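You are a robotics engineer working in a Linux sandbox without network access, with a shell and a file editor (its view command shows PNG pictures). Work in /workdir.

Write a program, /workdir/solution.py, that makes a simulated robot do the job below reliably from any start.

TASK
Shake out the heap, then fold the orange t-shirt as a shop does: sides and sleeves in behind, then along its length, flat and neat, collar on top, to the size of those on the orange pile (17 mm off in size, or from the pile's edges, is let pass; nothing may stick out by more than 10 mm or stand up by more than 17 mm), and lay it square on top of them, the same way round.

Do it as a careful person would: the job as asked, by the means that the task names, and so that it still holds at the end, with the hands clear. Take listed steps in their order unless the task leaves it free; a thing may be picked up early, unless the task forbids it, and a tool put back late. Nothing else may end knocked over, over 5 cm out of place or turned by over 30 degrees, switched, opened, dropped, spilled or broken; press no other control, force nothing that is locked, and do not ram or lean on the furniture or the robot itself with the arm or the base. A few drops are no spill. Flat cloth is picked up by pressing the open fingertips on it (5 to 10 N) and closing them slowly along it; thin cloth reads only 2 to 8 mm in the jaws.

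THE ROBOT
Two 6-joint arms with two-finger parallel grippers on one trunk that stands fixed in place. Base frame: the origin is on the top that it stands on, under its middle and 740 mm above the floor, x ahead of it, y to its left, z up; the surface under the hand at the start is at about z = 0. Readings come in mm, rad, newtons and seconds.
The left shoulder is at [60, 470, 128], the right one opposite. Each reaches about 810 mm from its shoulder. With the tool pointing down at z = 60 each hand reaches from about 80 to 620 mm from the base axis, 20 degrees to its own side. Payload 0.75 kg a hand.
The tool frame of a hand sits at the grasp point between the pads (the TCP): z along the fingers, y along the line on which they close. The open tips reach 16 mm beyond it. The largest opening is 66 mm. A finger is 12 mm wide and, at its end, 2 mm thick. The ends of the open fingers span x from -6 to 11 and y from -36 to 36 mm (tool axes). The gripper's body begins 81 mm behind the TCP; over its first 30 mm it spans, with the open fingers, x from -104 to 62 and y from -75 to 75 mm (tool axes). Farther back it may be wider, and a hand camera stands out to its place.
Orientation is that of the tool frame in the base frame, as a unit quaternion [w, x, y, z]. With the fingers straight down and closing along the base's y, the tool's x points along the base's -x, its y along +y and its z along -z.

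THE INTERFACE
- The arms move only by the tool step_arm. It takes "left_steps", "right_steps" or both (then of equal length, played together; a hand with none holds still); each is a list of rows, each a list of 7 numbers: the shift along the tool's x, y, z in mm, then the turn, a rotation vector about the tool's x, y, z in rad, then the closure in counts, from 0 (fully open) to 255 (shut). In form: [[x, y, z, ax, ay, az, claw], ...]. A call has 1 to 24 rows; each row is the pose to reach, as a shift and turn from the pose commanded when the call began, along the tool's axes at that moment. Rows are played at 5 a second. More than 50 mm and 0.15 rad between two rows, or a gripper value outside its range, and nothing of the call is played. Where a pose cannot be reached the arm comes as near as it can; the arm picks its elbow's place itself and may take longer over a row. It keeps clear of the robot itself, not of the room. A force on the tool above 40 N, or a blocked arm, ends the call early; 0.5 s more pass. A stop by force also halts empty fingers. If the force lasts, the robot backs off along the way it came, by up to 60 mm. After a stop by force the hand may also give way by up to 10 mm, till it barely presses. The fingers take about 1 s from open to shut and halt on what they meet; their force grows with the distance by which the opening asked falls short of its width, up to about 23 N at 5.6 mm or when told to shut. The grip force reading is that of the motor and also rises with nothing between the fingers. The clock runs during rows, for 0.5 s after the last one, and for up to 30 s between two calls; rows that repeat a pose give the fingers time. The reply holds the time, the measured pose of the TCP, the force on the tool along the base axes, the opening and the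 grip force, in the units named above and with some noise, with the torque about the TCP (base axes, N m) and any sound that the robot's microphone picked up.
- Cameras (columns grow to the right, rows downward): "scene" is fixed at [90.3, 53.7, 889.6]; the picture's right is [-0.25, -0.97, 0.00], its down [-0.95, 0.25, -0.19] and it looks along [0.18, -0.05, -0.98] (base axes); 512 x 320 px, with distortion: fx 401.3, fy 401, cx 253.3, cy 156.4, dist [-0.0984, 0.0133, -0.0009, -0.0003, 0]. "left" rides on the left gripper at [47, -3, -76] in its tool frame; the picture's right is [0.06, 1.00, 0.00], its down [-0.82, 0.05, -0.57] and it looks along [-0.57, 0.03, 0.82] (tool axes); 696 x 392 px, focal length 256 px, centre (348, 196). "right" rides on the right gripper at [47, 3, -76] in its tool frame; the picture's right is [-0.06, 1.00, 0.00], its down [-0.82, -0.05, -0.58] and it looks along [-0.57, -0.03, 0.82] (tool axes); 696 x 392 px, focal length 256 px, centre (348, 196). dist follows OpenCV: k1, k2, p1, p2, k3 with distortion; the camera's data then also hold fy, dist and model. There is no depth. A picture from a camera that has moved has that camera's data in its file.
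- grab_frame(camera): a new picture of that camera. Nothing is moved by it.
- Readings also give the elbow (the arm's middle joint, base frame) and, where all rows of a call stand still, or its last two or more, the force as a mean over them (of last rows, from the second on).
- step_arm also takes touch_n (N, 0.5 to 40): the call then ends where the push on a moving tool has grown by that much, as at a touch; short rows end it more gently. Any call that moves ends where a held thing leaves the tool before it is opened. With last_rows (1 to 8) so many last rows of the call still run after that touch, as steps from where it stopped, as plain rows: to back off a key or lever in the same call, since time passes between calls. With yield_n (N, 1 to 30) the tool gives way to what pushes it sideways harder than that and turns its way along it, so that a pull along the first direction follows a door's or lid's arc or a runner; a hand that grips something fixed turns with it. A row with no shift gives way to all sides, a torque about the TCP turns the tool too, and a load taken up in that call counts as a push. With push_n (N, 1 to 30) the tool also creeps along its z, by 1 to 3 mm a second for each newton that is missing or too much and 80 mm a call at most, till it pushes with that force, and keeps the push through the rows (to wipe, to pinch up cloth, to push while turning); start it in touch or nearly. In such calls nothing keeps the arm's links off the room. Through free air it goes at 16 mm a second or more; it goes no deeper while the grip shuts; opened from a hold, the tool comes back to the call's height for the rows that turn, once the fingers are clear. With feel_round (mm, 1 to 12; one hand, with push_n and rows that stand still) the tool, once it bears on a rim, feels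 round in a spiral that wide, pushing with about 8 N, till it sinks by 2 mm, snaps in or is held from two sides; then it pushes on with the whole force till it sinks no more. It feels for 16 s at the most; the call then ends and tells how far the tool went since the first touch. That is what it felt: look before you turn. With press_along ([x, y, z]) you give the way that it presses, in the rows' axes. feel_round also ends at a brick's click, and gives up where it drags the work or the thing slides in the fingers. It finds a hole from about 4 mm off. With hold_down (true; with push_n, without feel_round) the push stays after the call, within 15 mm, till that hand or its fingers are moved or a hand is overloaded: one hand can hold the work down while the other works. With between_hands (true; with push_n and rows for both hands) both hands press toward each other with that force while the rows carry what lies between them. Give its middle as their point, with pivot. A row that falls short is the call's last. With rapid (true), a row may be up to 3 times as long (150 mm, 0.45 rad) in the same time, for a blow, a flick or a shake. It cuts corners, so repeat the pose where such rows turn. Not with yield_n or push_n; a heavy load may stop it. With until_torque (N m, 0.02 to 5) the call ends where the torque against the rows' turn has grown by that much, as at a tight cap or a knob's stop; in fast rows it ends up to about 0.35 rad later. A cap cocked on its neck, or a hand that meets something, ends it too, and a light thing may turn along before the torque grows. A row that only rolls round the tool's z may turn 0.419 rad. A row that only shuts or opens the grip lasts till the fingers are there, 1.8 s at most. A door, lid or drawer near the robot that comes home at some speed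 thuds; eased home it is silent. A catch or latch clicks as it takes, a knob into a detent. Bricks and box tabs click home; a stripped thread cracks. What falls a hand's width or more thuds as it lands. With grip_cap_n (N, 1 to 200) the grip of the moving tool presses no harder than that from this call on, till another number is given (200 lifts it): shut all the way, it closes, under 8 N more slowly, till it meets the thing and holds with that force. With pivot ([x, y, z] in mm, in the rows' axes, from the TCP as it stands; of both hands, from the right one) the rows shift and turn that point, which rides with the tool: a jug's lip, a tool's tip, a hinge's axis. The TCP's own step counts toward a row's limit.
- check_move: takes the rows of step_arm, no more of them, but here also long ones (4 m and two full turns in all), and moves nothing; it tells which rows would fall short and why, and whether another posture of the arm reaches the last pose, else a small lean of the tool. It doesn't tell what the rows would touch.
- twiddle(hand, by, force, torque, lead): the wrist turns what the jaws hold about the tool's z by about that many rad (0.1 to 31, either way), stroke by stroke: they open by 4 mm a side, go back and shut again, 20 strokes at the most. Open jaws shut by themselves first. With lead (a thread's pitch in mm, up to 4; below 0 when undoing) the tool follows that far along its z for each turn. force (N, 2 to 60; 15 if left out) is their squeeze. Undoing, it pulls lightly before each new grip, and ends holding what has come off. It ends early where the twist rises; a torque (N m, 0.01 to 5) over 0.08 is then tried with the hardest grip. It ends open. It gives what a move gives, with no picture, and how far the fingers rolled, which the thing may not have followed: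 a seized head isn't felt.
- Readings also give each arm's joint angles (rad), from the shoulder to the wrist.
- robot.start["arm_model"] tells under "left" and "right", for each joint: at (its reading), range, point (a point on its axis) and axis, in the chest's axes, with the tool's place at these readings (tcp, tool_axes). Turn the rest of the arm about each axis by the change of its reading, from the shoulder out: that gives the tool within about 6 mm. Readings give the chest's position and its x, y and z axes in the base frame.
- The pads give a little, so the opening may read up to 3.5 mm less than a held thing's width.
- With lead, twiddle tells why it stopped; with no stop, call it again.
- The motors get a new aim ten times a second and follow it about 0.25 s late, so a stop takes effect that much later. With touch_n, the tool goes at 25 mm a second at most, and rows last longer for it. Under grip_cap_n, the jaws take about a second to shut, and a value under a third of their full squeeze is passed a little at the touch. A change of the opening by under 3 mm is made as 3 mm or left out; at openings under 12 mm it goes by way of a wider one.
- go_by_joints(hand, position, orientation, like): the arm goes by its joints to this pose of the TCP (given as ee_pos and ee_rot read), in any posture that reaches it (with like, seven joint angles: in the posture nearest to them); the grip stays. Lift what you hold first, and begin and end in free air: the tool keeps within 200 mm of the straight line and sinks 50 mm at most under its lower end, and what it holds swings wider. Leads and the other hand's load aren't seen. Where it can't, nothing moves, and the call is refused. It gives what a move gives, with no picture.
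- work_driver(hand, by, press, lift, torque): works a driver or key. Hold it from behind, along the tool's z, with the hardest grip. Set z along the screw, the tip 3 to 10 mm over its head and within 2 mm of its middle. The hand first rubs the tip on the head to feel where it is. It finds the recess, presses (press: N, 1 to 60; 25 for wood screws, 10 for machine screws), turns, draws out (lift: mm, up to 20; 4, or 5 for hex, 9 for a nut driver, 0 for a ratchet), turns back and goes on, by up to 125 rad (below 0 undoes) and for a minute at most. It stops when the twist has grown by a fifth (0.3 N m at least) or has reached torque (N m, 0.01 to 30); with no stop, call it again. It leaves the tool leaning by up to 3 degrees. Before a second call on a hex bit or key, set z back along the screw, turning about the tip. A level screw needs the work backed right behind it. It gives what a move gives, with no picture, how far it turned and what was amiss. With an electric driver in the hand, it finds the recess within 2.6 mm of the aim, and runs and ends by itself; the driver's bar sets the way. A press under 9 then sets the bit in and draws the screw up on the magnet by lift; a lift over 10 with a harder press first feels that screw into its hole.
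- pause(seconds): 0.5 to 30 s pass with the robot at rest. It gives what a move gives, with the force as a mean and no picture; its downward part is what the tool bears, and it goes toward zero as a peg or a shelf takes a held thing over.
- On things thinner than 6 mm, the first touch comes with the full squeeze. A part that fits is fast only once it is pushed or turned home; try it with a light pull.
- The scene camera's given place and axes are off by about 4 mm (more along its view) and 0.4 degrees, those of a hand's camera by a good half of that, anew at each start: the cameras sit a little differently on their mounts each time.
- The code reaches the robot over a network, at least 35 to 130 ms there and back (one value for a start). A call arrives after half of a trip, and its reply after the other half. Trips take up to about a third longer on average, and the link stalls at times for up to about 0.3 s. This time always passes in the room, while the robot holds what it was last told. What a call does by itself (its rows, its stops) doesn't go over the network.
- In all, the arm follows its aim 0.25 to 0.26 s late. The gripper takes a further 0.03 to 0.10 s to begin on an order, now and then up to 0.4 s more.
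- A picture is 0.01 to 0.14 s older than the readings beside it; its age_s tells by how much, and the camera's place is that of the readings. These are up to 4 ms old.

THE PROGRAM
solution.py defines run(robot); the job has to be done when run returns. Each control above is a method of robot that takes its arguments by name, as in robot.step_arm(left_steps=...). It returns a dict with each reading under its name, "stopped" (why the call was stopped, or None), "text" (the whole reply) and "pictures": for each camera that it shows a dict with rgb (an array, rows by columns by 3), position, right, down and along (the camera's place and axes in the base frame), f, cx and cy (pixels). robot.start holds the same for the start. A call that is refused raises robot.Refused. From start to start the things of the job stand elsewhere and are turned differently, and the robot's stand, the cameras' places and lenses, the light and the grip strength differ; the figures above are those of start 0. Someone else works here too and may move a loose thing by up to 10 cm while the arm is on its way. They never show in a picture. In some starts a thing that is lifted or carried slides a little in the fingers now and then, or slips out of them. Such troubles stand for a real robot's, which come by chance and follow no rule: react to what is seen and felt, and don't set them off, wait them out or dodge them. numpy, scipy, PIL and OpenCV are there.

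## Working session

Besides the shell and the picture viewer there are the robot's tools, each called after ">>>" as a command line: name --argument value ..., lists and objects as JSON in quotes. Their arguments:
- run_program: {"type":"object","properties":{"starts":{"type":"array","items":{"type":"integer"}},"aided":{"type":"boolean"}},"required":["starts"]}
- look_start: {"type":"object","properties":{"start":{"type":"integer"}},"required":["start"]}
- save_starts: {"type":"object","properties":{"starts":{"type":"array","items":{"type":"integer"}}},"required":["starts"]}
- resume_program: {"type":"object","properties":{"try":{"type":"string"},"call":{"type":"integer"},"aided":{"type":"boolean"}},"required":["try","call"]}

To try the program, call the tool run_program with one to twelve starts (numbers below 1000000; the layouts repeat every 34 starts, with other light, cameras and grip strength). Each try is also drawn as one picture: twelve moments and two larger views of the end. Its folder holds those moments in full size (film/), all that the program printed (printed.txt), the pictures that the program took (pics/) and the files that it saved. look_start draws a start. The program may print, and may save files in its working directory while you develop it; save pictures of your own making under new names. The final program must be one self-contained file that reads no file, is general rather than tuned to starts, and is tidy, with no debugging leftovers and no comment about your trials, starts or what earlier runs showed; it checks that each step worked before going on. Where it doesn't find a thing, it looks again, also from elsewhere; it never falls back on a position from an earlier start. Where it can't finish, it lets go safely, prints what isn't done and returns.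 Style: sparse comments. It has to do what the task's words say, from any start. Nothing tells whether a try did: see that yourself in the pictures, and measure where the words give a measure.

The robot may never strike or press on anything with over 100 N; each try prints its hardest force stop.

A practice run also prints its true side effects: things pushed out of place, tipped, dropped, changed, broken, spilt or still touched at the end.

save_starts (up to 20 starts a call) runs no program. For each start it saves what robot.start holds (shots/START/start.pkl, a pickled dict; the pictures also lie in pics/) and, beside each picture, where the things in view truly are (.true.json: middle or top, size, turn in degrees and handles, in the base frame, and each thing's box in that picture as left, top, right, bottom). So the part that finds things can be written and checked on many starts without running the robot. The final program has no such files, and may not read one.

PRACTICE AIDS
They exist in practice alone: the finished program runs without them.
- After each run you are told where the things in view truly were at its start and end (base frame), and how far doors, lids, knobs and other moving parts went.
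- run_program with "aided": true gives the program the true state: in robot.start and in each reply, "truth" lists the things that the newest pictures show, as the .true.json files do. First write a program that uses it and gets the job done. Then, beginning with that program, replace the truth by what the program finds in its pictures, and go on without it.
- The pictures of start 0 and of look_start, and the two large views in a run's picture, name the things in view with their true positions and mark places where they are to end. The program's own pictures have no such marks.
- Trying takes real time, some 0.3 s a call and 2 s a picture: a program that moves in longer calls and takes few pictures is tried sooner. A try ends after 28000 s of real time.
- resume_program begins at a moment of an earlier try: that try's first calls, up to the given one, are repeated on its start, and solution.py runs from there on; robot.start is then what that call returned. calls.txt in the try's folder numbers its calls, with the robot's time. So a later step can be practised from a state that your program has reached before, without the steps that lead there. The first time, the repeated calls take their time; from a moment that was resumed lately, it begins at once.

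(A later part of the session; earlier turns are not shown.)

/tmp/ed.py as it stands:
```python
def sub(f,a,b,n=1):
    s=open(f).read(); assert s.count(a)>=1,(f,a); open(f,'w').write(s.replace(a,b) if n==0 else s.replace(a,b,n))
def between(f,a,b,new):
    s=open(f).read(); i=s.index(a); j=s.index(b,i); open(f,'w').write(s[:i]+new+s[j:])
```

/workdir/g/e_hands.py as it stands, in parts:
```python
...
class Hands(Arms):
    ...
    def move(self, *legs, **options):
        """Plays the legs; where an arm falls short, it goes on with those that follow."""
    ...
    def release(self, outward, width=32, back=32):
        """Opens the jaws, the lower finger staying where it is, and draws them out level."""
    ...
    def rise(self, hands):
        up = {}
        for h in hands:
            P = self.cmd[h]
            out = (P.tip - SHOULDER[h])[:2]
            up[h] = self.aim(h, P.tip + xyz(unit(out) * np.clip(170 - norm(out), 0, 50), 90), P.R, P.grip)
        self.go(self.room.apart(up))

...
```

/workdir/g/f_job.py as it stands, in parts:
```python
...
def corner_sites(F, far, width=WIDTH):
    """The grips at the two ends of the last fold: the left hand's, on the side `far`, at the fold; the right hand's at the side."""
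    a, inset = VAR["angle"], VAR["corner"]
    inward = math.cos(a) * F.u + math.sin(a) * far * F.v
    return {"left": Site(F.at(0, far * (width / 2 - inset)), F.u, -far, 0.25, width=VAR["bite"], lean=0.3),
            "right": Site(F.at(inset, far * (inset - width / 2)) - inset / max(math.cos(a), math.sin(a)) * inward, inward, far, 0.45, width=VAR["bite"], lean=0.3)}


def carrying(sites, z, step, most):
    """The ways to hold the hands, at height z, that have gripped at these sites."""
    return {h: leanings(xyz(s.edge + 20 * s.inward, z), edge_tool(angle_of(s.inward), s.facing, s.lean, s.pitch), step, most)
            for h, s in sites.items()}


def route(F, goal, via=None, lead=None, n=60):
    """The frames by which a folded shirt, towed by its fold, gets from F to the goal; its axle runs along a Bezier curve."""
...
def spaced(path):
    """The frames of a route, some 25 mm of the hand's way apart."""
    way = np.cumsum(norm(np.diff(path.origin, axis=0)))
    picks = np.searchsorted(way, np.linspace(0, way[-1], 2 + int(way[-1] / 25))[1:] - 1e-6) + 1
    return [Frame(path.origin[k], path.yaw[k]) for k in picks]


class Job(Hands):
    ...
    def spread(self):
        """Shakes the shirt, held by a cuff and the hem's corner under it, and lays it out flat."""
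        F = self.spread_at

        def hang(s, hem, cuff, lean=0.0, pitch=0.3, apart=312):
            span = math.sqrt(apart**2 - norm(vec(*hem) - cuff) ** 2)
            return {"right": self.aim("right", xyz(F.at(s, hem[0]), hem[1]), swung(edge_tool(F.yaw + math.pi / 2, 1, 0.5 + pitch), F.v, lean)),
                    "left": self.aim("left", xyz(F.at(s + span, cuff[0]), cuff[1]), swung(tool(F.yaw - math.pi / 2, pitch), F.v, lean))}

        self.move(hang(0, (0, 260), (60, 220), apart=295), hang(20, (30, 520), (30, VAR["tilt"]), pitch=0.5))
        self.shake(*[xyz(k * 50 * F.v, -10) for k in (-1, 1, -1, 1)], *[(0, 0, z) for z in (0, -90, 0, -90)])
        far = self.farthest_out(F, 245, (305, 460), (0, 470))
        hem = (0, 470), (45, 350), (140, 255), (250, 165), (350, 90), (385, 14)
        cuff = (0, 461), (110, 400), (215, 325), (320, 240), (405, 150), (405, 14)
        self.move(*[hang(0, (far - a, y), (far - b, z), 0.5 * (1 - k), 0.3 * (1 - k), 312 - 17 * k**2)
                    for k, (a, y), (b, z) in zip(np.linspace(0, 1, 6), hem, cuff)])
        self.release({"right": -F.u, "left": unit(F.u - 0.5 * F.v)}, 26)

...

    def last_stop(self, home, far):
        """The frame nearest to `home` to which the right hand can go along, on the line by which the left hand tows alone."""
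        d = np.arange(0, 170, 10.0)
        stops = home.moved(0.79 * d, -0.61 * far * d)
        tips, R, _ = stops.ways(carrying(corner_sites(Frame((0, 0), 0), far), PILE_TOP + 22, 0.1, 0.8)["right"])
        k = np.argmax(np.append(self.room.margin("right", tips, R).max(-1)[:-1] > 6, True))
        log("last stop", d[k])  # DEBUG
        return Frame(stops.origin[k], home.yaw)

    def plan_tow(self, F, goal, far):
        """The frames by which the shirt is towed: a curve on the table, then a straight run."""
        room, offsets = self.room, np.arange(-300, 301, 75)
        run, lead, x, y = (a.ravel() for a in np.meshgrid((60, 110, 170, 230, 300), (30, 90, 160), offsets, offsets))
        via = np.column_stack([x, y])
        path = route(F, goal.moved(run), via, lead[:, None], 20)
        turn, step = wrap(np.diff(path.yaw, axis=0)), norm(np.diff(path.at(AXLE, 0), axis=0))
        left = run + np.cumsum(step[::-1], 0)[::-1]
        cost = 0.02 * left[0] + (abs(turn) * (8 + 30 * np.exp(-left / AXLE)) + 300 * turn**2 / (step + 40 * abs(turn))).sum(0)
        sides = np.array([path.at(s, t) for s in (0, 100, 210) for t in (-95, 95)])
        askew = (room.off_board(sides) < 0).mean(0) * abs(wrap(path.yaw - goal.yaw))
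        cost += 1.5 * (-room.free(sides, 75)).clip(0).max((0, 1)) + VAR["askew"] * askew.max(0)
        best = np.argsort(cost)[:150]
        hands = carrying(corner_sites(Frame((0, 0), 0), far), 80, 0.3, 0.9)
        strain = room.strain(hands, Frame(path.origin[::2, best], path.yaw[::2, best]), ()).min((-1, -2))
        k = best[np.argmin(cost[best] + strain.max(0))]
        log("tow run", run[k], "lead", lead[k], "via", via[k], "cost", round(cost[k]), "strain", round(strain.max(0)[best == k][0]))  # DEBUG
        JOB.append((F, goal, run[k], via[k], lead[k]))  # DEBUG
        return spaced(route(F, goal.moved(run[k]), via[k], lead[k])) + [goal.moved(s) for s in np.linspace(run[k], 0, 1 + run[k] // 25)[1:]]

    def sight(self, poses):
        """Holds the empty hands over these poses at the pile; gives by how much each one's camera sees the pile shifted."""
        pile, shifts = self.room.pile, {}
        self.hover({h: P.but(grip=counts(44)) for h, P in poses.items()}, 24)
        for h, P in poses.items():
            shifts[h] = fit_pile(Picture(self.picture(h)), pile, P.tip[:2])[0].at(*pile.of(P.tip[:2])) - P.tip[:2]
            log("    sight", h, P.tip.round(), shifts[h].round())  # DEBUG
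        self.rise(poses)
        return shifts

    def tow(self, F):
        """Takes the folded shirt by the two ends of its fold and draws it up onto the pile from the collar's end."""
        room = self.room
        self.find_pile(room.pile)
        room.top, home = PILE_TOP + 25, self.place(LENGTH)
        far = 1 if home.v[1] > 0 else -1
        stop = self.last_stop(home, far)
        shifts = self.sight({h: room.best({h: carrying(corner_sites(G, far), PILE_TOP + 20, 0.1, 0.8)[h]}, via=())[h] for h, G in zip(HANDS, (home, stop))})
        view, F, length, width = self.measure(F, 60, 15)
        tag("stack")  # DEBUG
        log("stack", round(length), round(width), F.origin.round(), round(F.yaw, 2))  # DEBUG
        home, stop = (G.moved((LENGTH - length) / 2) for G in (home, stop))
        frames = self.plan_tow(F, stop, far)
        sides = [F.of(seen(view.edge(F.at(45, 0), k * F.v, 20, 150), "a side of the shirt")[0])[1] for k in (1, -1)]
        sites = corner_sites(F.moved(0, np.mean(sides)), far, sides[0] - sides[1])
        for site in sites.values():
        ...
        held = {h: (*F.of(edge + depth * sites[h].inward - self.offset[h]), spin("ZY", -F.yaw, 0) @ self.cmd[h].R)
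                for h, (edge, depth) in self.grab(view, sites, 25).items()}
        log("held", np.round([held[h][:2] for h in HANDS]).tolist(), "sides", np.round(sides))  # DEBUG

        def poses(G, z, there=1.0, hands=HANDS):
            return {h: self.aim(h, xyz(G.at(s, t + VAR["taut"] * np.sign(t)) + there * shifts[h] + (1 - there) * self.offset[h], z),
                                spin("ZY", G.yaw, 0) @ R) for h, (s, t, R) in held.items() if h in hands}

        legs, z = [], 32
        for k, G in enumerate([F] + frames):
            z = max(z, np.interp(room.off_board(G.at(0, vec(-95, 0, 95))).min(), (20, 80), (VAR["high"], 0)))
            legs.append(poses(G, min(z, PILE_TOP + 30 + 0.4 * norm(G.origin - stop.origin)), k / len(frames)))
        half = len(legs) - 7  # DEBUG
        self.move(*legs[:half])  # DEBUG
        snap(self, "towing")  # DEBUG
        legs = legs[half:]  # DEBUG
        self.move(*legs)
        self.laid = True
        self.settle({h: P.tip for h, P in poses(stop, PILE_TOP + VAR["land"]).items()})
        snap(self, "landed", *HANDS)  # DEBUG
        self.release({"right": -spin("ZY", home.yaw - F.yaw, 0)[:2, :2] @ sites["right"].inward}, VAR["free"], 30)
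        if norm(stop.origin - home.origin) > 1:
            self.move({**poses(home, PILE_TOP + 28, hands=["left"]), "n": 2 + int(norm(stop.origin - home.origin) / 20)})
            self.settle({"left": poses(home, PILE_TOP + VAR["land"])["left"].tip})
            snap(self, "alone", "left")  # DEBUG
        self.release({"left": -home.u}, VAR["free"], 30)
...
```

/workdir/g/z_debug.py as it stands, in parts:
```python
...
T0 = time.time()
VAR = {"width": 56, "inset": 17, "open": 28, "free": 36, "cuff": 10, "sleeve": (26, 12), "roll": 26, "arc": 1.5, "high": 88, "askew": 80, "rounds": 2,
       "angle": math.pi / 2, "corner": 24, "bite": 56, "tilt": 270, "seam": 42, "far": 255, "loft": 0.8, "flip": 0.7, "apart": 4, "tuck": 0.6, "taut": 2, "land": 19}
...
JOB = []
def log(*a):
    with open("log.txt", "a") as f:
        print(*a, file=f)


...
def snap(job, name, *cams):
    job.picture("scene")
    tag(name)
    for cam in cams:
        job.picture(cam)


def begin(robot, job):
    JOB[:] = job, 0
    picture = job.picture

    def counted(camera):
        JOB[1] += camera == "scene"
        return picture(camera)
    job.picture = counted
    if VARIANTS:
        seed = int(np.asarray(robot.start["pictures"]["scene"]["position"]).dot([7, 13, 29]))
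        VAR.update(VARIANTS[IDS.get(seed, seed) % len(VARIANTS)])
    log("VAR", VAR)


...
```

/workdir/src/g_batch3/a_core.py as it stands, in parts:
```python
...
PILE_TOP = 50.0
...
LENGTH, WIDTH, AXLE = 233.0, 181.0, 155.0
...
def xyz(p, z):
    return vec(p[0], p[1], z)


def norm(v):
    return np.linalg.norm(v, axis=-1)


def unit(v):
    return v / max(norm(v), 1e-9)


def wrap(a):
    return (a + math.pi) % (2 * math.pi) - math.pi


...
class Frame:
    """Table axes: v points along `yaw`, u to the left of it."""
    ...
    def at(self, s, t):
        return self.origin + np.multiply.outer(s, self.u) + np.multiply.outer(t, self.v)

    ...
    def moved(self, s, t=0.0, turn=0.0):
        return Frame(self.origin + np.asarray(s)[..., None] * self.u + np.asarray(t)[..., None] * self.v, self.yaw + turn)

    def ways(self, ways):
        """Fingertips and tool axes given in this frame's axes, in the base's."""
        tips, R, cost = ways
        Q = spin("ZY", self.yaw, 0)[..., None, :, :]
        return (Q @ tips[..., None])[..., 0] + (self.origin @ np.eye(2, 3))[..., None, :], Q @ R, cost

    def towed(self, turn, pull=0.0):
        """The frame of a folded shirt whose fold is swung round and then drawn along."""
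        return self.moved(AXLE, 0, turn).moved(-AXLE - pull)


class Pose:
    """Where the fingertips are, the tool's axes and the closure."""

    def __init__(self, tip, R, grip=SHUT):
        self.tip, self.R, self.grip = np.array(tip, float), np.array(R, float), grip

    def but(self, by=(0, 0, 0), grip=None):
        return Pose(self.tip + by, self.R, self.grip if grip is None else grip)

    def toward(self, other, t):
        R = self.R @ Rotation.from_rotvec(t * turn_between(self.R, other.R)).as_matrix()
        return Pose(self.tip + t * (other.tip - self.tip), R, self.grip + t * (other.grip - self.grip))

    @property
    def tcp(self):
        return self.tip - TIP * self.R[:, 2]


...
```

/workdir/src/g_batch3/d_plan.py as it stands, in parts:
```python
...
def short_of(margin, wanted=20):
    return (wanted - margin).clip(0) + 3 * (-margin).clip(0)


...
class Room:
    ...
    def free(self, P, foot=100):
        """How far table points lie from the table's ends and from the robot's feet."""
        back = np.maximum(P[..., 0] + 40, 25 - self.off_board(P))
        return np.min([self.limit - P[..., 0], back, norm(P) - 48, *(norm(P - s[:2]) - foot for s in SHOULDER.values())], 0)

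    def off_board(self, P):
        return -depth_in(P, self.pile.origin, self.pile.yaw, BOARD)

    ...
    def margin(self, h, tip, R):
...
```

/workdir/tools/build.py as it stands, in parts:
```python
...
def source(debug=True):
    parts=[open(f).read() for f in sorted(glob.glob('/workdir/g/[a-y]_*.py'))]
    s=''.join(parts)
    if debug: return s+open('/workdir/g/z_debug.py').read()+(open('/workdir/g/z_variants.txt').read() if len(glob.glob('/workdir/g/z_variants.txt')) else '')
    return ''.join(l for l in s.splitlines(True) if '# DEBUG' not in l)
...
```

```bash
cd /workdir && cat > /tmp/e2.py <<'EOF'
import sys; sys.path.insert(0,'tools')
from ed import sub, between
f='g/a_core.py'
between(f,'''
    def towed(''','''

class Pose''','')
f='g/f_job.py'
between(f,'    def last_stop(','    def sight(','''    def last_stop(self, home, far):
        """The frame nearest to `home` to which the right hand can go along; best on the line by which the left hand tows alone."""
        d, slant = (a.ravel() for a in np.meshgrid(np.arange(0, 170, 10.0), (0.66, 0.33, 0)))
        stops = home.moved(d * np.cos(slant), -far * d * np.sin(slant))
        tips, R, _ = stops.ways(carrying(corner_sites(Frame((0, 0), 0), far), PILE_TOP + 22, 0.1, 0.9)["right"])
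        k = np.argmin(d * (1.66 - slant) + 4 * short_of(self.room.margin("right", tips, R).max(-1), 6))
        log("last stop", d[k], slant[k])  # DEBUG
        return Frame(stops.origin[k], home.yaw)

    def plan_tow(self, F, goal, far):
        """The frames by which the shirt is towed: a curve, then a straight run."""
        room, offsets = self.room, np.arange(-225, 226, 75)
        run, lead, x, y = (a.ravel() for a in np.meshgrid((70, 120, 170, 230), (30, 80, 140), offsets, offsets))
        via = np.column_stack([x, y])
        path = route(F, goal.moved(run), via, lead[:, None], 20)
        turn, step = wrap(np.diff(path.yaw, axis=0)), norm(np.diff(path.at(AXLE, 0), axis=0))
        left = run + np.cumsum(step[::-1], 0)[::-1]
        cost = 0.02 * left[0] + (abs(turn) * (8 + 50 * np.exp(-left / 155)) + 300 * turn**2 / (step + 40 * abs(turn))).sum(0)
        sides = np.array([path.at(s, t) for s in (0, AXLE + 50) for t in (-95, 95)])
        askew = (room.off_board(sides[2:]) < 0).mean(0) * abs(wrap(path.yaw - goal.yaw))
        cost += 1.5 * (-room.free(sides, 75)).clip(0).max((0, 1)) + VAR["askew"] * askew.max(0)
        hands = carrying(corner_sites(Frame((0, 0), 0), far), VAR["high"], 0.4, 0.8)
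        strain = room.strain(hands, Frame(path.origin[2::2], path.yaw[2::2]), ()).min((-1, -2))
        k = np.argmin(cost + strain.max(0) + strain.mean(0))
        log("tow run", run[k], "lead", lead[k], "via", via[k], "cost", round(cost[k]), "strain", round(strain.max(0)[k]))  # DEBUG
        JOB.append((F, goal, run[k], via[k], lead[k]))  # DEBUG
        return spaced(route(F, goal.moved(run[k]), via[k], lead[k])) + [goal.moved(s) for s in np.linspace(run[k], 0, 1 + run[k] // 25)[1:]]

''')
between(f,'        legs, z = [], 32','        self.move(*legs)\n        self.laid','''        gone = np.cumsum([0] + [norm(a.origin - b.origin) for a, b in zip([F] + frames, frames)])
        to_go = gone[-1] - gone
        heights = np.minimum(45 + VAR["climb"] * gone, PILE_TOP + 30 + 0.3 * to_go + 0.0015 * to_go**2).clip(0, VAR["high"])
        legs = [poses(G, z, k / len(frames)) for k, (G, z) in enumerate(zip([F] + frames, heights))]
        for part in (legs[:-11], legs[-11:-5]):  # DEBUG
            if part:  # DEBUG
                self.move(*part)  # DEBUG
                snap(self, "towing", "left")  # DEBUG
        legs = legs[-5:]  # DEBUG
''')
sub(f,'PILE_TOP + 20, 0.1, 0.8)[h]','PILE_TOP + 20, 0.1, 0.9)[h]')
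f='g/z_debug.py'
sub(f,'"high": 88, "askew": 80','"high": 130, "climb": 1.0, "askew": 60')
sub(f,'''    log("VAR", VAR)''','''    globals()["AXLE"] = float(np.interp(VAR["high"], (85, 130, 170, 215), (125, 95, 70, 30)))
    log("VAR", VAR)''')
EOF
python3 /tmp/e2.py && OMP_NUM_THREADS=1 python3 tools/fake3.py | sed 's/\[ *[0-9. -]*\] [-0-9.]* c[0-9]* //g' | cut -c1-300
```

```text
0 t=232 cpu=12.0 lim 646 pile [  99. -257.] ['strip 429 186 order 0 drag 250 cost 25', 'stack 231 184 [226.  76.] -2.92', 'tow run 70 lead 140 via [75  0] cost 68 strain 20', 'over [ -6. -16.  -6.  -7.]'] strains [6, 0, 0, 0, 0, 4, 0, 6, 0, 5, 20, 1, 6]
1 t=231 cpu=11.8 lim 562 pile [345. 298.] ['strip 429 186 order 0 drag 290 cost 25', 'stack 230 184 [224. 121.] -3.04', 'tow run 70 lead 140 via [-150  -75] cost 89 strain 63', 'over [ -5. -14.  -6.  -5.]'] strains [5, 0, 0, 0, 0, 5, 0, 5, 0, 19, 63, 1, 5]
      towing: right -32 row 18 [[330.0, 291.0, 130.0]]
2 t=230 cpu=11.7 lim 598 pile [  20. -252.] ['strip 430 186 order 0 drag 230 cost 25', 'stack 231 184 [232.  74.] -2.92', 'tow run 120 lead 140 via [ 75 -75] cost 49 strain 20', 'over [ -6. -16.  -5.  -7.]'] strains [4, 0, 0, 0, 0, 2, 0, 4, 0, 7, 20, 1, 4]
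3 t=228 cpu=12.0 lim 742 pile [ 150. -202.] ['strip 430 184 order 0 drag 190 cost 28', 'stack 231 183 [272. -28.] -2.76', 'tow run 70 lead 140 via [75 75] cost 62 strain 5', 'over [ -7. -14.  -7.  -7.]'] strains [5, 4, 0, 0, 0, 6, 0, 5, 3, 0, 5, 2, 5]
4 t=231 cpu=12.3 lim 550 pile [  -7. -217.] ['strip 430 186 order 0 drag 290 cost 25', 'stack 230 184 [223. 111.] -3.04', 'tow run 120 lead 80 via [75  0] cost 32 strain 0', 'over [ -6. -14.  -6.  -7.]'] strains [4, 0, 0, 0, 0, 14, 0, 4, 0, 34, 0, 1, 4]
5 t=233 cpu=12.1 lim 552 pile [341. 236.] ['strip 429 186 order 0 drag 250 cost 30', 'stack 230 184 [243.  11.] -2.91', 'tow run 120 lead 80 via [-75   0] cost 50 strain 10', 'over [ -6. -14.  -6.  -5.]'] strains [6, 0, 0, 0, 0, 7, 0, 6, 0, 27, 10, 1, 6]
6 t=243 cpu=12.5 lim 542 pile [314. 333.] ['strip 430 186 order 0 drag 290 cost 26', 'stack 232 184 [221. 123.] -3.04', 'tow run 70 lead 140 via [-150  -75] cost 84 strain 97', 'over [ -6. -15.  -6.  -6.]'] strains [5, 0, 0, 0, 0, 5, 0, 5, 0, 35, 97, 1, 5]
      folded: right -39 row 7 [[387.0, 250.0, 155.0]]
      folded: right -47 row 2 [[387.0, 250.0, 150.0]]
      folded: right -16 row 2 [[415.0, 209.0, 187.0]]
      towing: right -31 row 14 [[278.0, 312.0, 130.0]]
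      towing: right -37 row 8 [[375.0, 247.0, 86.0]]
      alone: right -15 row 1 [[407.0, 190.0, 182.0]]
7 t=244 cpu=12.9 lim 504 pile [315. 154.] ['strip 430 186 order 0 drag 270 cost 31', 'stack 232 184 [223. -37.] -2.92', 'tow run 70 lead 80 via [-150    0] cost 84 strain 3', 'over [ -6. -14.  -6.  -5.]'] strains [7, 14, 0, 0, 0, 10, 4, 7, 0, 0, 3, 1, 7]
8 t=235 cpu=12.3 lim 548 pile [ -40. -235.] ['strip 430 185 order 0 drag 250 cost 31', 'stack 231 184 [192.  74.] -2.91', 'tow run 230 lead 30 via [  0 -75] cost 48 strain 10', 'over [ -6. -16.  -7.  -7.]'] strains [2, 0, 0, 0, 0, 2, 4, 2, 0, 31, 10, 2, 2]
9 t=232 cpu=12.6 lim 690 pile [  78. -217.] ['strip 429 185 order 0 drag 250 cost 26', 'stack 231 183 [252.  27.] -2.77', 'tow run 120 lead 80 via [75  0] cost 54 strain 10', 'over [ -7. -14.  -6.  -7.]'] strains [5, 4, 0, 0, 0, 6, 0, 5, 0, 0, 10, 2, 5]
10 t=235 cpu=12.5 lim 742 pile [ 120. -252.] ['strip 429 185 order 0 drag 190 cost 23', 'stack 231 184 [255.  31.] -2.7', 'tow run 120 lead 30 via [150 150] cost 62 strain 16', 'over [ -7. -15.  -6.  -7.]'] strains [6, 6, 0, 0, 0, 3, 0, 6, 2, 5, 16, 1, 6]
11 t=238 cpu=12.3 lim 752 pile [ 181. -209.] ['strip 429 184 order 0 drag 270 cost 25', 'stack 231 183 [246.  26.] -2.77', 'tow run 70 lead 140 via [   0 -150] cost 89 strain 10', 'over [ -7. -15.  -6.  -7.]'] strains [6, 0, 0, 0, 0, 6, 0, 6, 2, 1, 10, 6, 6]
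12 t=232 cpu=12.0 lim 556 pile [321. 254.] ['strip 431 185 order 0 drag 210 cost 28', 'stack 232 184 [239.  28.] -2.97', 'tow run 120 lead 80 via [-225   75] cost 63 strain 14', 'over [ -6. -14.  -6.  -5.]'] strains [6, 0, 0, 0, 0, 5, 0, 6, 0, 13, 14, 1, 6]
13 t=237 cpu=12.2 lim 560 pile [324. 267.] ['strip 430 186 order 0 drag 210 cost 28', 'stack 232 183 [238.  25.] -2.97', 'tow run 120 lead 140 via [-225   75] cost 59 strain 14', 'over [ -7. -14.  -6.  -5.]'] strains [6, 0, 0, 0, 0, 5, 0, 6, 0, 20, 14, 1, 6]
14 t=244 cpu=12.1 lim 742 pile [ 190. -245.] ['    hidden [ 481. -257.]', 'strip 430 185 order 0 drag 270 cost 29', 'stack 231 184 [228.  53.] -3.04', 'tow run 70 lead 80 via [ 75 -75] cost 88 strain 13', 'over [ -7. -15.  -6.  -6.]'] strains [6, 11, 0, 10, 0, 0, 7, 0, 6, 9, 5, 13, 2, 6]
15 t=240 cpu=11.6 lim 514 pile [252. 191.] ['strip 429 185 order 0 drag 250 cost 32', 'stack 232 184 [251. -19.] -2.98', 'tow run 70 lead 140 via [  0 -75] cost 80 strain 10', 'over [ -6. -13.  -6.  -5.]'] strains [6, 27, 0, 0, 0, 13, 1, 6, 0, 2, 10, 1, 6]
      dropped: right -4 row 1 [[166.0, -451.0, 14.0]]
      dropped: right -4 row 0 [[166.0, -450.0, 16.0]]
16 t=236 cpu=11.5 lim 698 pile [  89. -270.] ['strip 429 186 order 0 drag 250 cost 26', 'stack 233 183 [223.  77.] -2.91', 'tow run 120 lead 140 via [ 75 -75] cost 63 strain 24', 'over [ -7. -15.  -6.  -6.]'] strains [6, 0, 0, 0, 0, 4, 0, 6, 0, 7, 24, 1, 6]
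17 t=240 cpu=11.4 lim 742 pile [ 164. -238.] ['strip 429 185 order 0 drag 210 cost 25', 'stack 231 183 [270.  25.] -2.78', 'tow run 70 lead 140 via [150  75] cost 83 strain 22', 'over [ -6. -15.  -6.  -6.]'] strains [6, 5, 0, 0, 0, 5, 0, 6, 0, 7, 22, 1, 6]
18 t=236 cpu=12.2 lim 534 pile [  -3. -210.] ['strip 429 185 order 0 drag 270 cost 33', 'stack 231 184 [149.  61.] -2.9', 'tow run 120 lead 30 via [150  75] cost 56 strain 0', 'over [ -7. -15.  -6.  -6.]'] strains [4, 0, 0, 6, 0, 2, 8, 4, 0, 20, 0, 10, 4]
      dropped: right -25 row 1 [[421.0, -238.0, 510.0]]
      dropped: left -30 row 4 [[7.0, -24.0, 24.0]]
      dropped: left -30 row 0 [[7.0, -24.0, 54.0]]
19 t=228 cpu=11.5 lim 598 pile [   6. -219.] ['strip 429 186 order 0 drag 190 cost 25', 'stack 231 184 [202.  51.] -2.64', 'tow run 120 lead 80 via [ 0 75] cost 39 strain 0', 'over [ -7. -15.  -6.  -6.]'] strains [4, 5, 0, 0, 0, 1, 4, 4, 0, 18, 0, 1, 4]
20 t=235 cpu=11.3 lim 552 pile [351. 309.] ['strip 429 186 order 0 drag 250 cost 28', 'stack 231 184 [228.  81.] -3.04', 'tow run 120 lead 140 via [-225    0] cost 63 strain 32', 'over [ -6. -14.  -6.  -6.]'] strains [5, 0, 0, 0, 0, 5, 0, 5, 0, 38, 32, 1, 5]
      alone: right -17 row 3 [[465.0, 152.0, 181.0]]
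21 t=235 cpu=10.9 lim 554 pile [309. 376.] ['strip 430 185 order 0 drag 290 cost 25', 'stack 230 184 [223. 123.] -3.05', 'tow run 70 lead 80 via [-150  -75] cost 76 strain 32', 'over [ -6. -14.  -6.  -5.]'] strains [5, 0, 0, 0, 0, 5, 0, 5, 0, 34, 32, 1, 5]
      folded: right -22 row 8 [[472.0, 101.0, 195.0]]
22 t=241 cpu=12.2 lim 554 pile [331. 136.] ['strip 430 186 order 0 drag 270 cost 37', 'stack 232 184 [235. -34.] -2.92', 'tow run 70 lead 80 via [-150    0] cost 89 strain 2', 'over [ -6. -14.  -6.  -5.]'] strains [7, 1, 0, 0, 0, 13, 5, 7, 0, 0, 2, 1, 7]
23 t=233 cpu=12.4 lim 546 pile [ -40. -250.] ['strip 429 186 order 0 drag 250 cost 25', 'stack 231 183 [174. 100.] -2.64', 'tow run 70 lead 80 via [ 75 -75] cost 41 strain 20', 'over [ -8. -16.  -6.  -7.]'] strains [2, 0, 0, 0, 2, 15, 4, 2, 0, 29, 20, 1, 2]
24 t=249 cpu=12.7 lim 496 pile [ -96. -222.] ['strip 430 186 order 1 drag 190 cost 40', 'stack 232 184 [148.  22.] 2.91', 'tow run 170 lead 30 via [75 75] cost 45 strain 10', 'over [ -6. -15.  -6.  -7.]'] strains [1, 0, 0, 0, 2, 6, 6, 2, 0, 43, 10, 30, 2]
      towing: right -7 row 1 [[-143.0, 125.0, 66.0]]
      landed: right -13 row 2 [[-147.0, 110.0, 70.0]]
25 t=240 cpu=12.5 lim 532 pile [ -85. -200.] ['strip 429 184 order 0 drag 230 cost 31', 'stack 230 183 [178.  74.] -2.91', 'tow run 170 lead 30 via [ 0 75] cost 41 strain 0', 'over [ -8. -14.  -7.  -8.]'] strains [2, 0, 0, 0, 0, 0, 5, 2, 0, 35, 0, 5, 2]
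      dropped: right -11 row 1 [[405.0, -207.0, 510.0]]
      dropped: left -10 row 1 [[44.0, 8.0, 48.0]]
      dropped: left -16 row 2 [[34.0, 20.0, 18.0]]
      dropped: left -12 row 0 [[21.0, 37.0, 54.0]]
      landed: right -5 row 2 [[-128.0, 75.0, 70.0]]
26 t=227 cpu=12.3 lim 650 pile [  33. -202.] ['strip 429 185 order 0 drag 250 cost 20', 'stack 232 184 [229.  83.] -2.71', 'tow run 70 lead 140 via [ 75 -75] cost 53 strain 5', 'over [ -6. -15.  -6.  -6.]'] strains [4, 0, 0, 0, 0, 2, 0, 4, 0, 4, 5, 1, 4]
27 t=238 cpu=12.2 lim 540 pile [ -70. -235.] ['strip 429 186 order 0 drag 230 cost 32', 'stack 230 184 [181.  75.] -2.92', 'tow run 70 lead 140 via [75  0] cost 46 strain 17', 'over [ -6. -14.  -6.  -7.]'] strains [2, 0, 0, 0, 0, 1, 5, 2, 0, 29, 17, 5, 2]
28 t=241 cpu=11.7 lim 548 pile [351. 392.] ['strip 430 185 order 0 drag 310 cost 20', 'stack 231 183 [191. 136.] -2.7', 'tow run 70 lead 140 via [ -75 -150] cost 77 strain 43', 'over [ -5. -14.  -5.  -6.]'] strains [4, 0, 0, 0, 0, 1, 0, 4, 0, 35, 43, 8, 4]
      towing: right -21 row 7 [[257.0, 313.0, 130.0]]
      towing: right -28 row 19 [[290.0, 308.0, 130.0]]
      towing: right -30 row 0 [[300.0, 301.0, 130.0]]
      towing: right -44 row 7 [[335.0, 252.0, 104.0]]
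      landed: right -29 row 1 [[401.0, 257.0, 74.0]]
29 t=231 cpu=11.6 lim 606 pile [  46. -238.] ['strip 429 185 order 0 drag 250 cost 26', 'stack 230 184 [226.  73.] -2.92', 'tow run 120 lead 80 via [ 0 75] cost 43 strain 11', 'over [ -6. -15.  -6.  -6.]'] strains [5, 0, 0, 0, 0, 4, 0, 5, 0, 6, 11, 1, 5]
30 t=244 cpu=12.3 lim 552 pile [327. 384.] ['strip 428 185 order 0 drag 290 cost 19', 'stack 231 183 [228. 162.] -2.78', 'tow run 70 lead 140 via [-225 -150] cost 106 strain 101', 'over [ -6. -15.  -6.  -6.]'] strains [5, 0, 0, 0, 0, 2, 0, 5, 0, 32, 101, 15, 4, 5, 10, 10, 9, 8, 5]
      folded: right -39 row 7 [[350.0, 264.0, 155.0]]
      folded: right -24 row 1 [[350.0, 264.0, 128.0]]
      folded: right -44 row 1 [[370.0, 238.0, 186.0]]
      towing: right -16 row 7 [[207.0, 312.0, 130.0]]
31 t=233 cpu=12.7 lim 760 pile [ 199. -219.] ['strip 430 185 order 0 drag 250 cost 26', 'stack 230 184 [264.  16.] -2.71', 'tow run 70 lead 140 via [  0 -75] cost 68 strain 10', 'over [ -7. -14.  -6.  -6.]'] strains [6, 0, 0, 0, 0, 6, 0, 6, 7, 2, 10, 1, 6]
32 t=242 cpu=13.0 lim 558 pile [351. 156.] ['strip 430 185 order 1 drag 210 cost 25', 'stack 231 184 [175.  -2.] 2.84', 'tow run 120 lead 140 via [-75   0] cost 64 strain 10', 'over [ -5. -13.  -6.  -5.]'] strains [7, 26, 0, 0, 5, 13, 4, 0, 7, 0, 0, 10, 1, 7]
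33 t=236 cpu=12.8 lim 594 pile [ -23. -249.] ['strip 429 185 order 0 drag 290 cost 26', 'stack 231 183 [223. 120.] -3.04', 'tow run 230 lead 80 via [  0 -75] cost 45 strain 11', 'over [ -6. -16.  -6.  -7.]'] strains [2, 0, 0, 0, 0, 5, 0, 3, 0, 32, 11, 1, 3]
```

View /workdir/view/a.png

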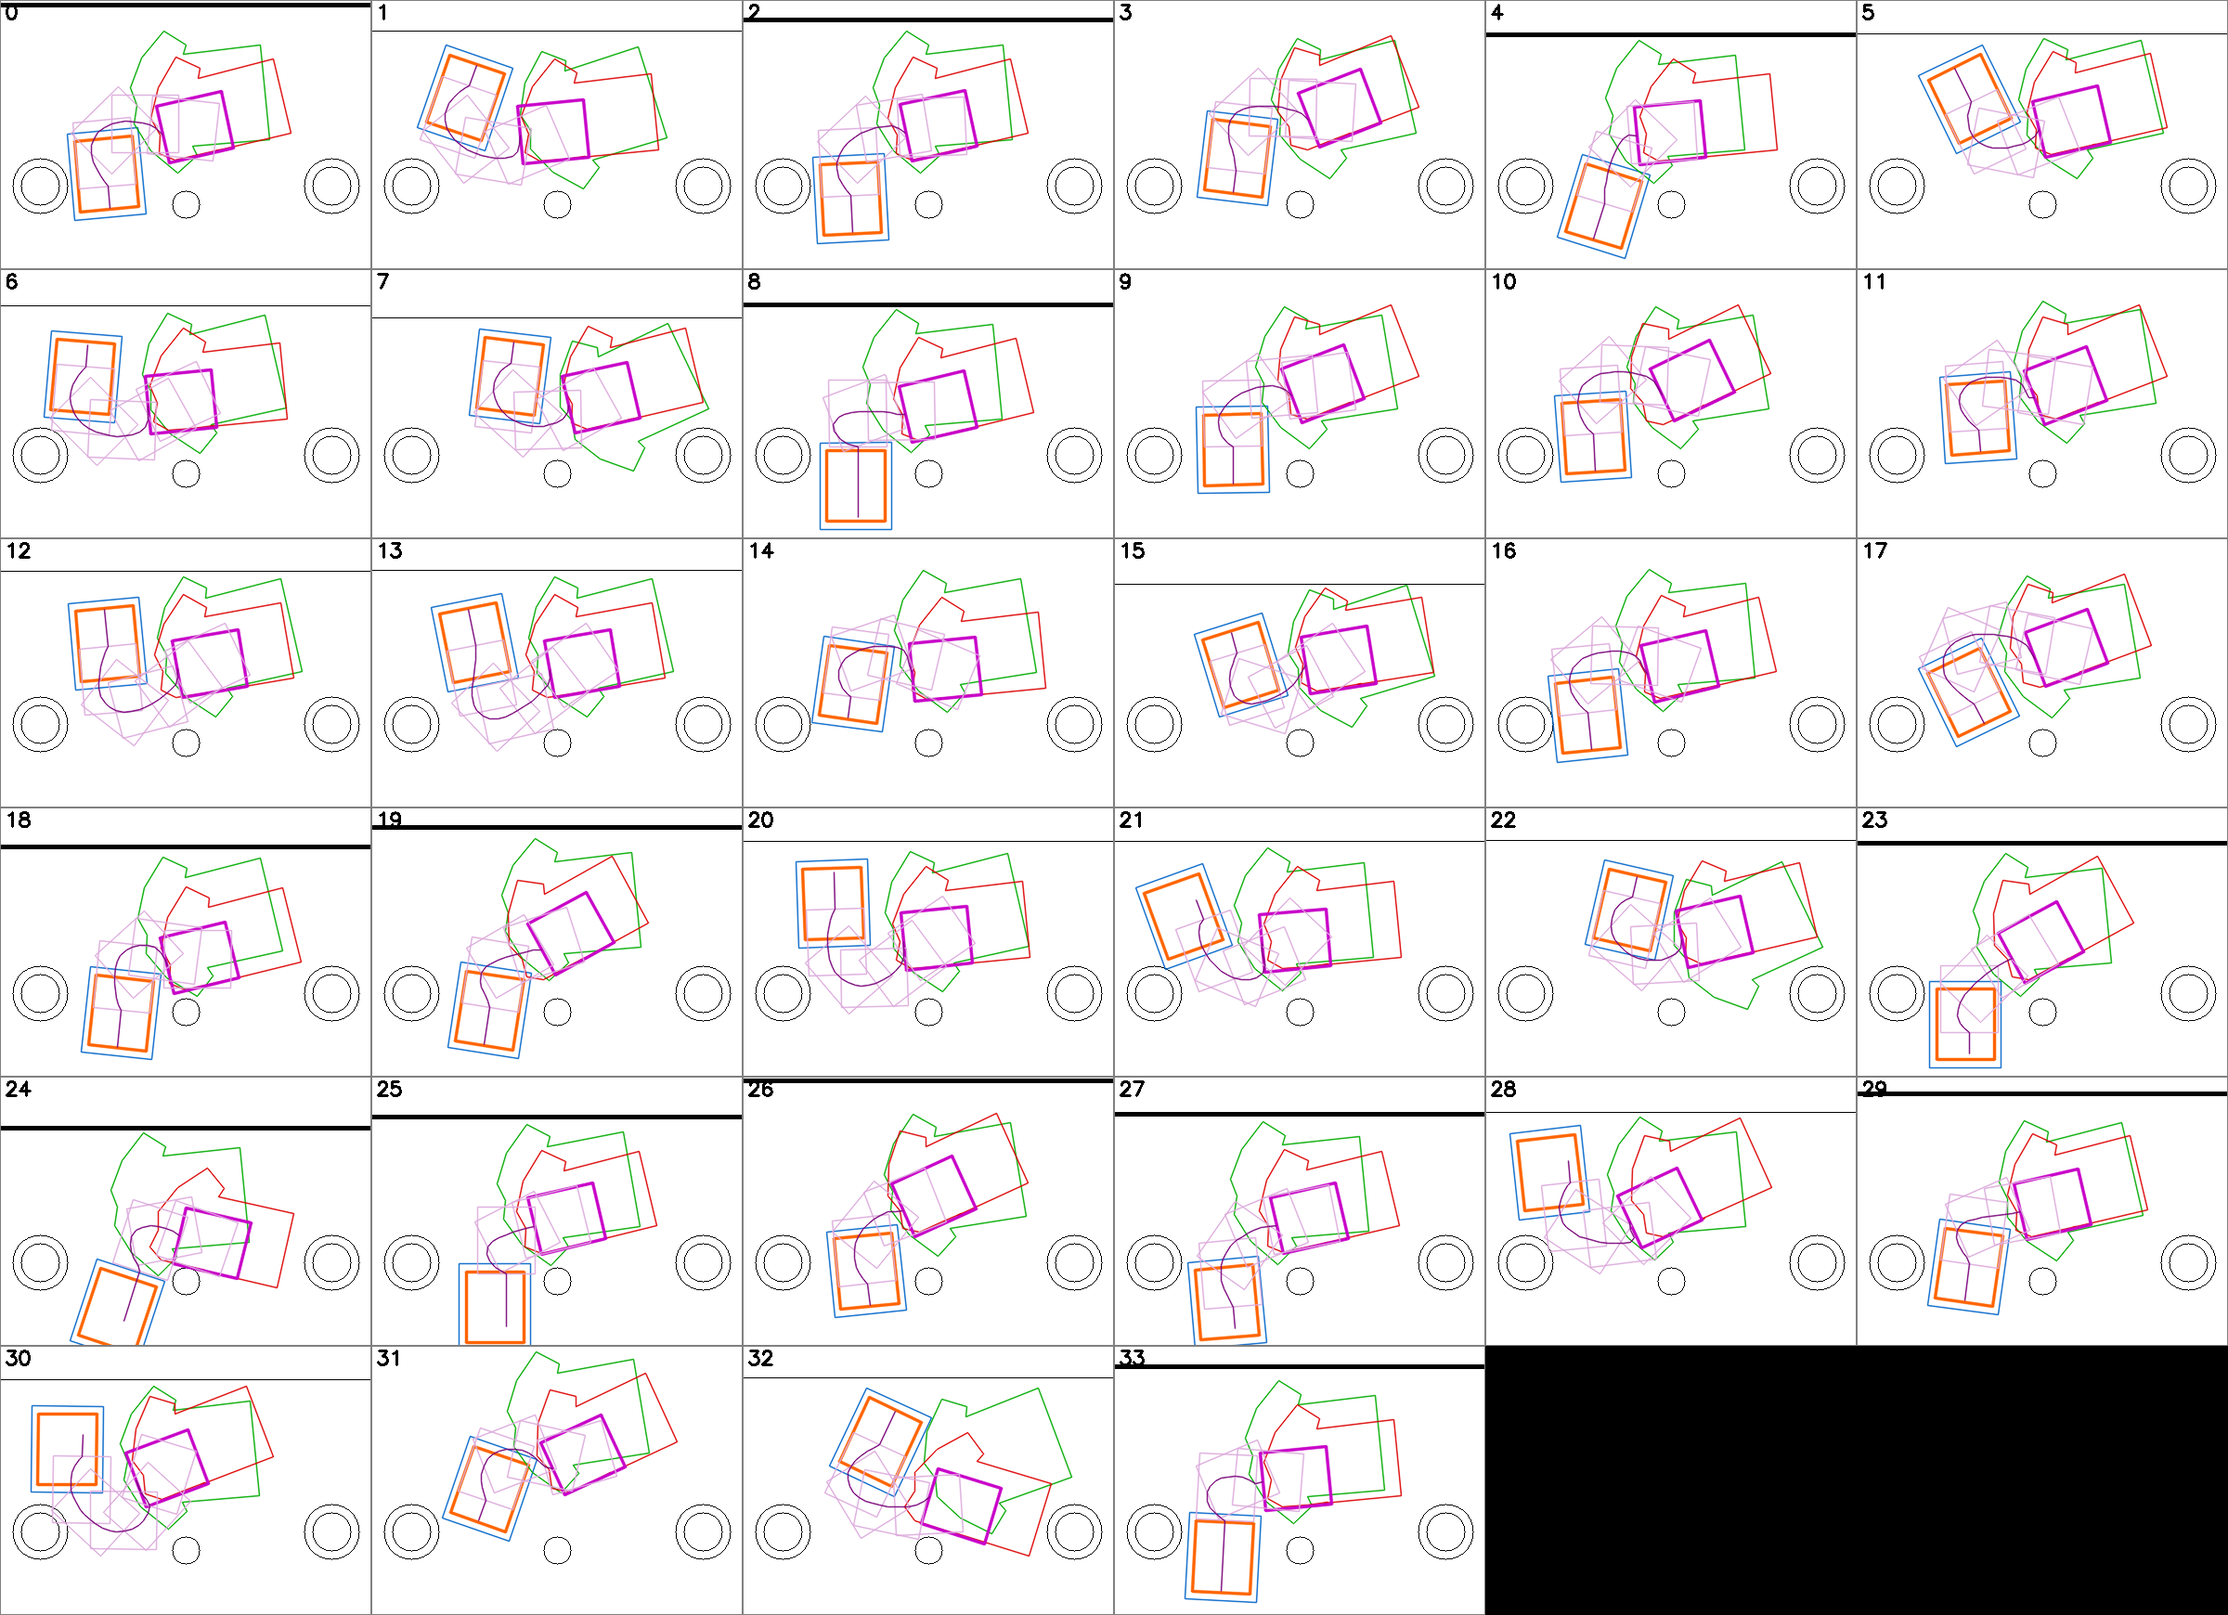

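```bash
cd /workdir && cat > /tmp/e3.py <<'EOF'
import sys; sys.path.insert(0,'tools')
from ed import sub, between
sub('g/e_hands.py','xyz(unit(out) * np.clip(170 - norm(out), 0, 50), 90)','xyz(unit(out) * np.interp(norm(out), (120, 170, 700, 770), (50, 0, 0, -60)), 90)')
between('g/f_job.py','        hem = (0, 470)','        self.release({"right": -F.u','''        hem = (0, 470), (0.11, 350), (0.35, 255), (0.62, 165), (0.86, 90), (0.95, 14)
        cuff = (0, 461), (0.27, 400), (0.53, 325), (0.79, 240), (1, 150), (1, 14)
        self.move(*[hang(0, (far - a * (far + 160), y), (far - b * (far + 160), z), 0.5 * (1 - k), 0.3 * (1 - k), 312 - 17 * k**2)
                    for k, (a, y), (b, z) in zip(np.linspace(0, 1, 6), hem, cuff)])
''')
EOF
python3 /tmp/e3.py && OMP_NUM_THREADS=1 python3 tools/fake3.py 1 6 18 24 25 28 | sed 's/\[ *[0-9. -]*\] [-0-9.]* c[0-9]* //g' | cut -c1-200
```

```text
1 t=230 cpu=12.1 lim 562 pile [345. 298.] ['strip 429 186 order 0 drag 290 cost 25', 'stack 230 184 [224. 121.] -3.04', 'tow run 70 lead 140 via [-150  -75] cost 89 strain 63', 'over [ -5. -14.  -6.  
      towing: right -32 row 18 [[330.0, 291.0, 130.0]]
6 t=240 cpu=12.0 lim 542 pile [314. 333.] ['strip 430 186 order 0 drag 290 cost 26', 'stack 232 184 [221. 123.] -3.04', 'tow run 70 lead 140 via [-150  -75] cost 84 strain 97', 'over [ -6. -15.  -6.  
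      folded: right -39 row 7 [[387.0, 250.0, 155.0]]
      towing: right -31 row 14 [[278.0, 312.0, 130.0]]
      towing: right -37 row 8 [[375.0, 247.0, 86.0]]
      alone: right -87 row 4 [[402.0, 117.0, 185.0]]
18 t=235 cpu=12.7 lim 534 pile [  -3. -210.] ['strip 429 185 order 0 drag 270 cost 33', 'stack 231 184 [149.  61.] -2.9', 'tow run 120 lead 30 via [150  75] cost 56 strain 0', 'over [ -7. -15.  -6.  -
      dropped: right -25 row 1 [[421.0, -238.0, 510.0]]
24 t=249 cpu=12.6 lim 496 pile [ -96. -222.] ['strip 430 186 order 1 drag 190 cost 40', 'stack 232 184 [148.  22.] 2.91', 'tow run 170 lead 30 via [75 75] cost 45 strain 10', 'over [ -6. -15.  -6.  -7
      towing: right -7 row 1 [[-143.0, 125.0, 66.0]]
      landed: right -13 row 2 [[-147.0, 110.0, 70.0]]
25 t=239 cpu=13.4 lim 532 pile [ -85. -200.] ['strip 429 184 order 0 drag 230 cost 31', 'stack 230 183 [178.  74.] -2.91', 'tow run 170 lead 30 via [ 0 75] cost 41 strain 0', 'over [ -8. -14.  -7.  -8
      dropped: right -11 row 1 [[405.0, -207.0, 510.0]]
      landed: right -5 row 2 [[-128.0, 75.0, 70.0]]
28 t=239 cpu=12.5 lim 548 pile [351. 392.] ['strip 430 185 order 0 drag 310 cost 20', 'stack 231 183 [191. 136.] -2.7', 'tow run 70 lead 140 via [ -75 -150] cost 77 strain 43', 'over [ -5. -14.  -5.  
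      towing: right -21 row 7 [[257.0, 313.0, 130.0]]
      towing: right -28 row 19 [[290.0, 308.0, 130.0]]
      towing: right -30 row 0 [[300.0, 301.0, 130.0]]
      towing: right -44 row 7 [[335.0, 252.0, 104.0]]
      landed: right -29 row 1 [[401.0, 257.0, 74.0]]
```

>>> save_starts --starts '[204,205,206,208,209,211,212,214,216,221,229,232]'

```text
shots/204: start.pkl, pics/000_scene.true.json, pics/000_right.true.json, pics/000_left.true.json
shots/205: start.pkl, pics/000_scene.true.json, pics/000_right.true.json, pics/000_left.true.json
shots/206: start.pkl, pics/000_scene.true.json, pics/000_right.true.json, pics/000_left.true.json
shots/208: start.pkl, pics/000_scene.true.json, pics/000_right.true.json, pics/000_left.true.json
shots/209: start.pkl, pics/000_scene.true.json, pics/000_right.true.json, pics/000_left.true.json
shots/211: start.pkl, pics/000_scene.true.json, pics/000_right.true.json, pics/000_left.true.json
shots/212: start.pkl, pics/000_scene.true.json, pics/000_right.true.json, pics/000_left.true.json
shots/214: start.pkl, pics/000_scene.true.json, pics/000_right.true.json, pics/000_left.true.json
shots/216: start.pkl, pics/000_scene.true.json, pics/000_right.true.json, pics/000_left.true.json
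shots/221: start.pkl, pics/000_scene.true.json, pics/000_right.true.json, pics/000_left.true.json
shots/229: start.pkl, pics/000_scene.true.json, pics/000_right.true.json, pics/000_left.true.json
shots/232: start.pkl, pics/000_scene.true.json, pics/000_right.true.json, pics/000_left.true.json
```

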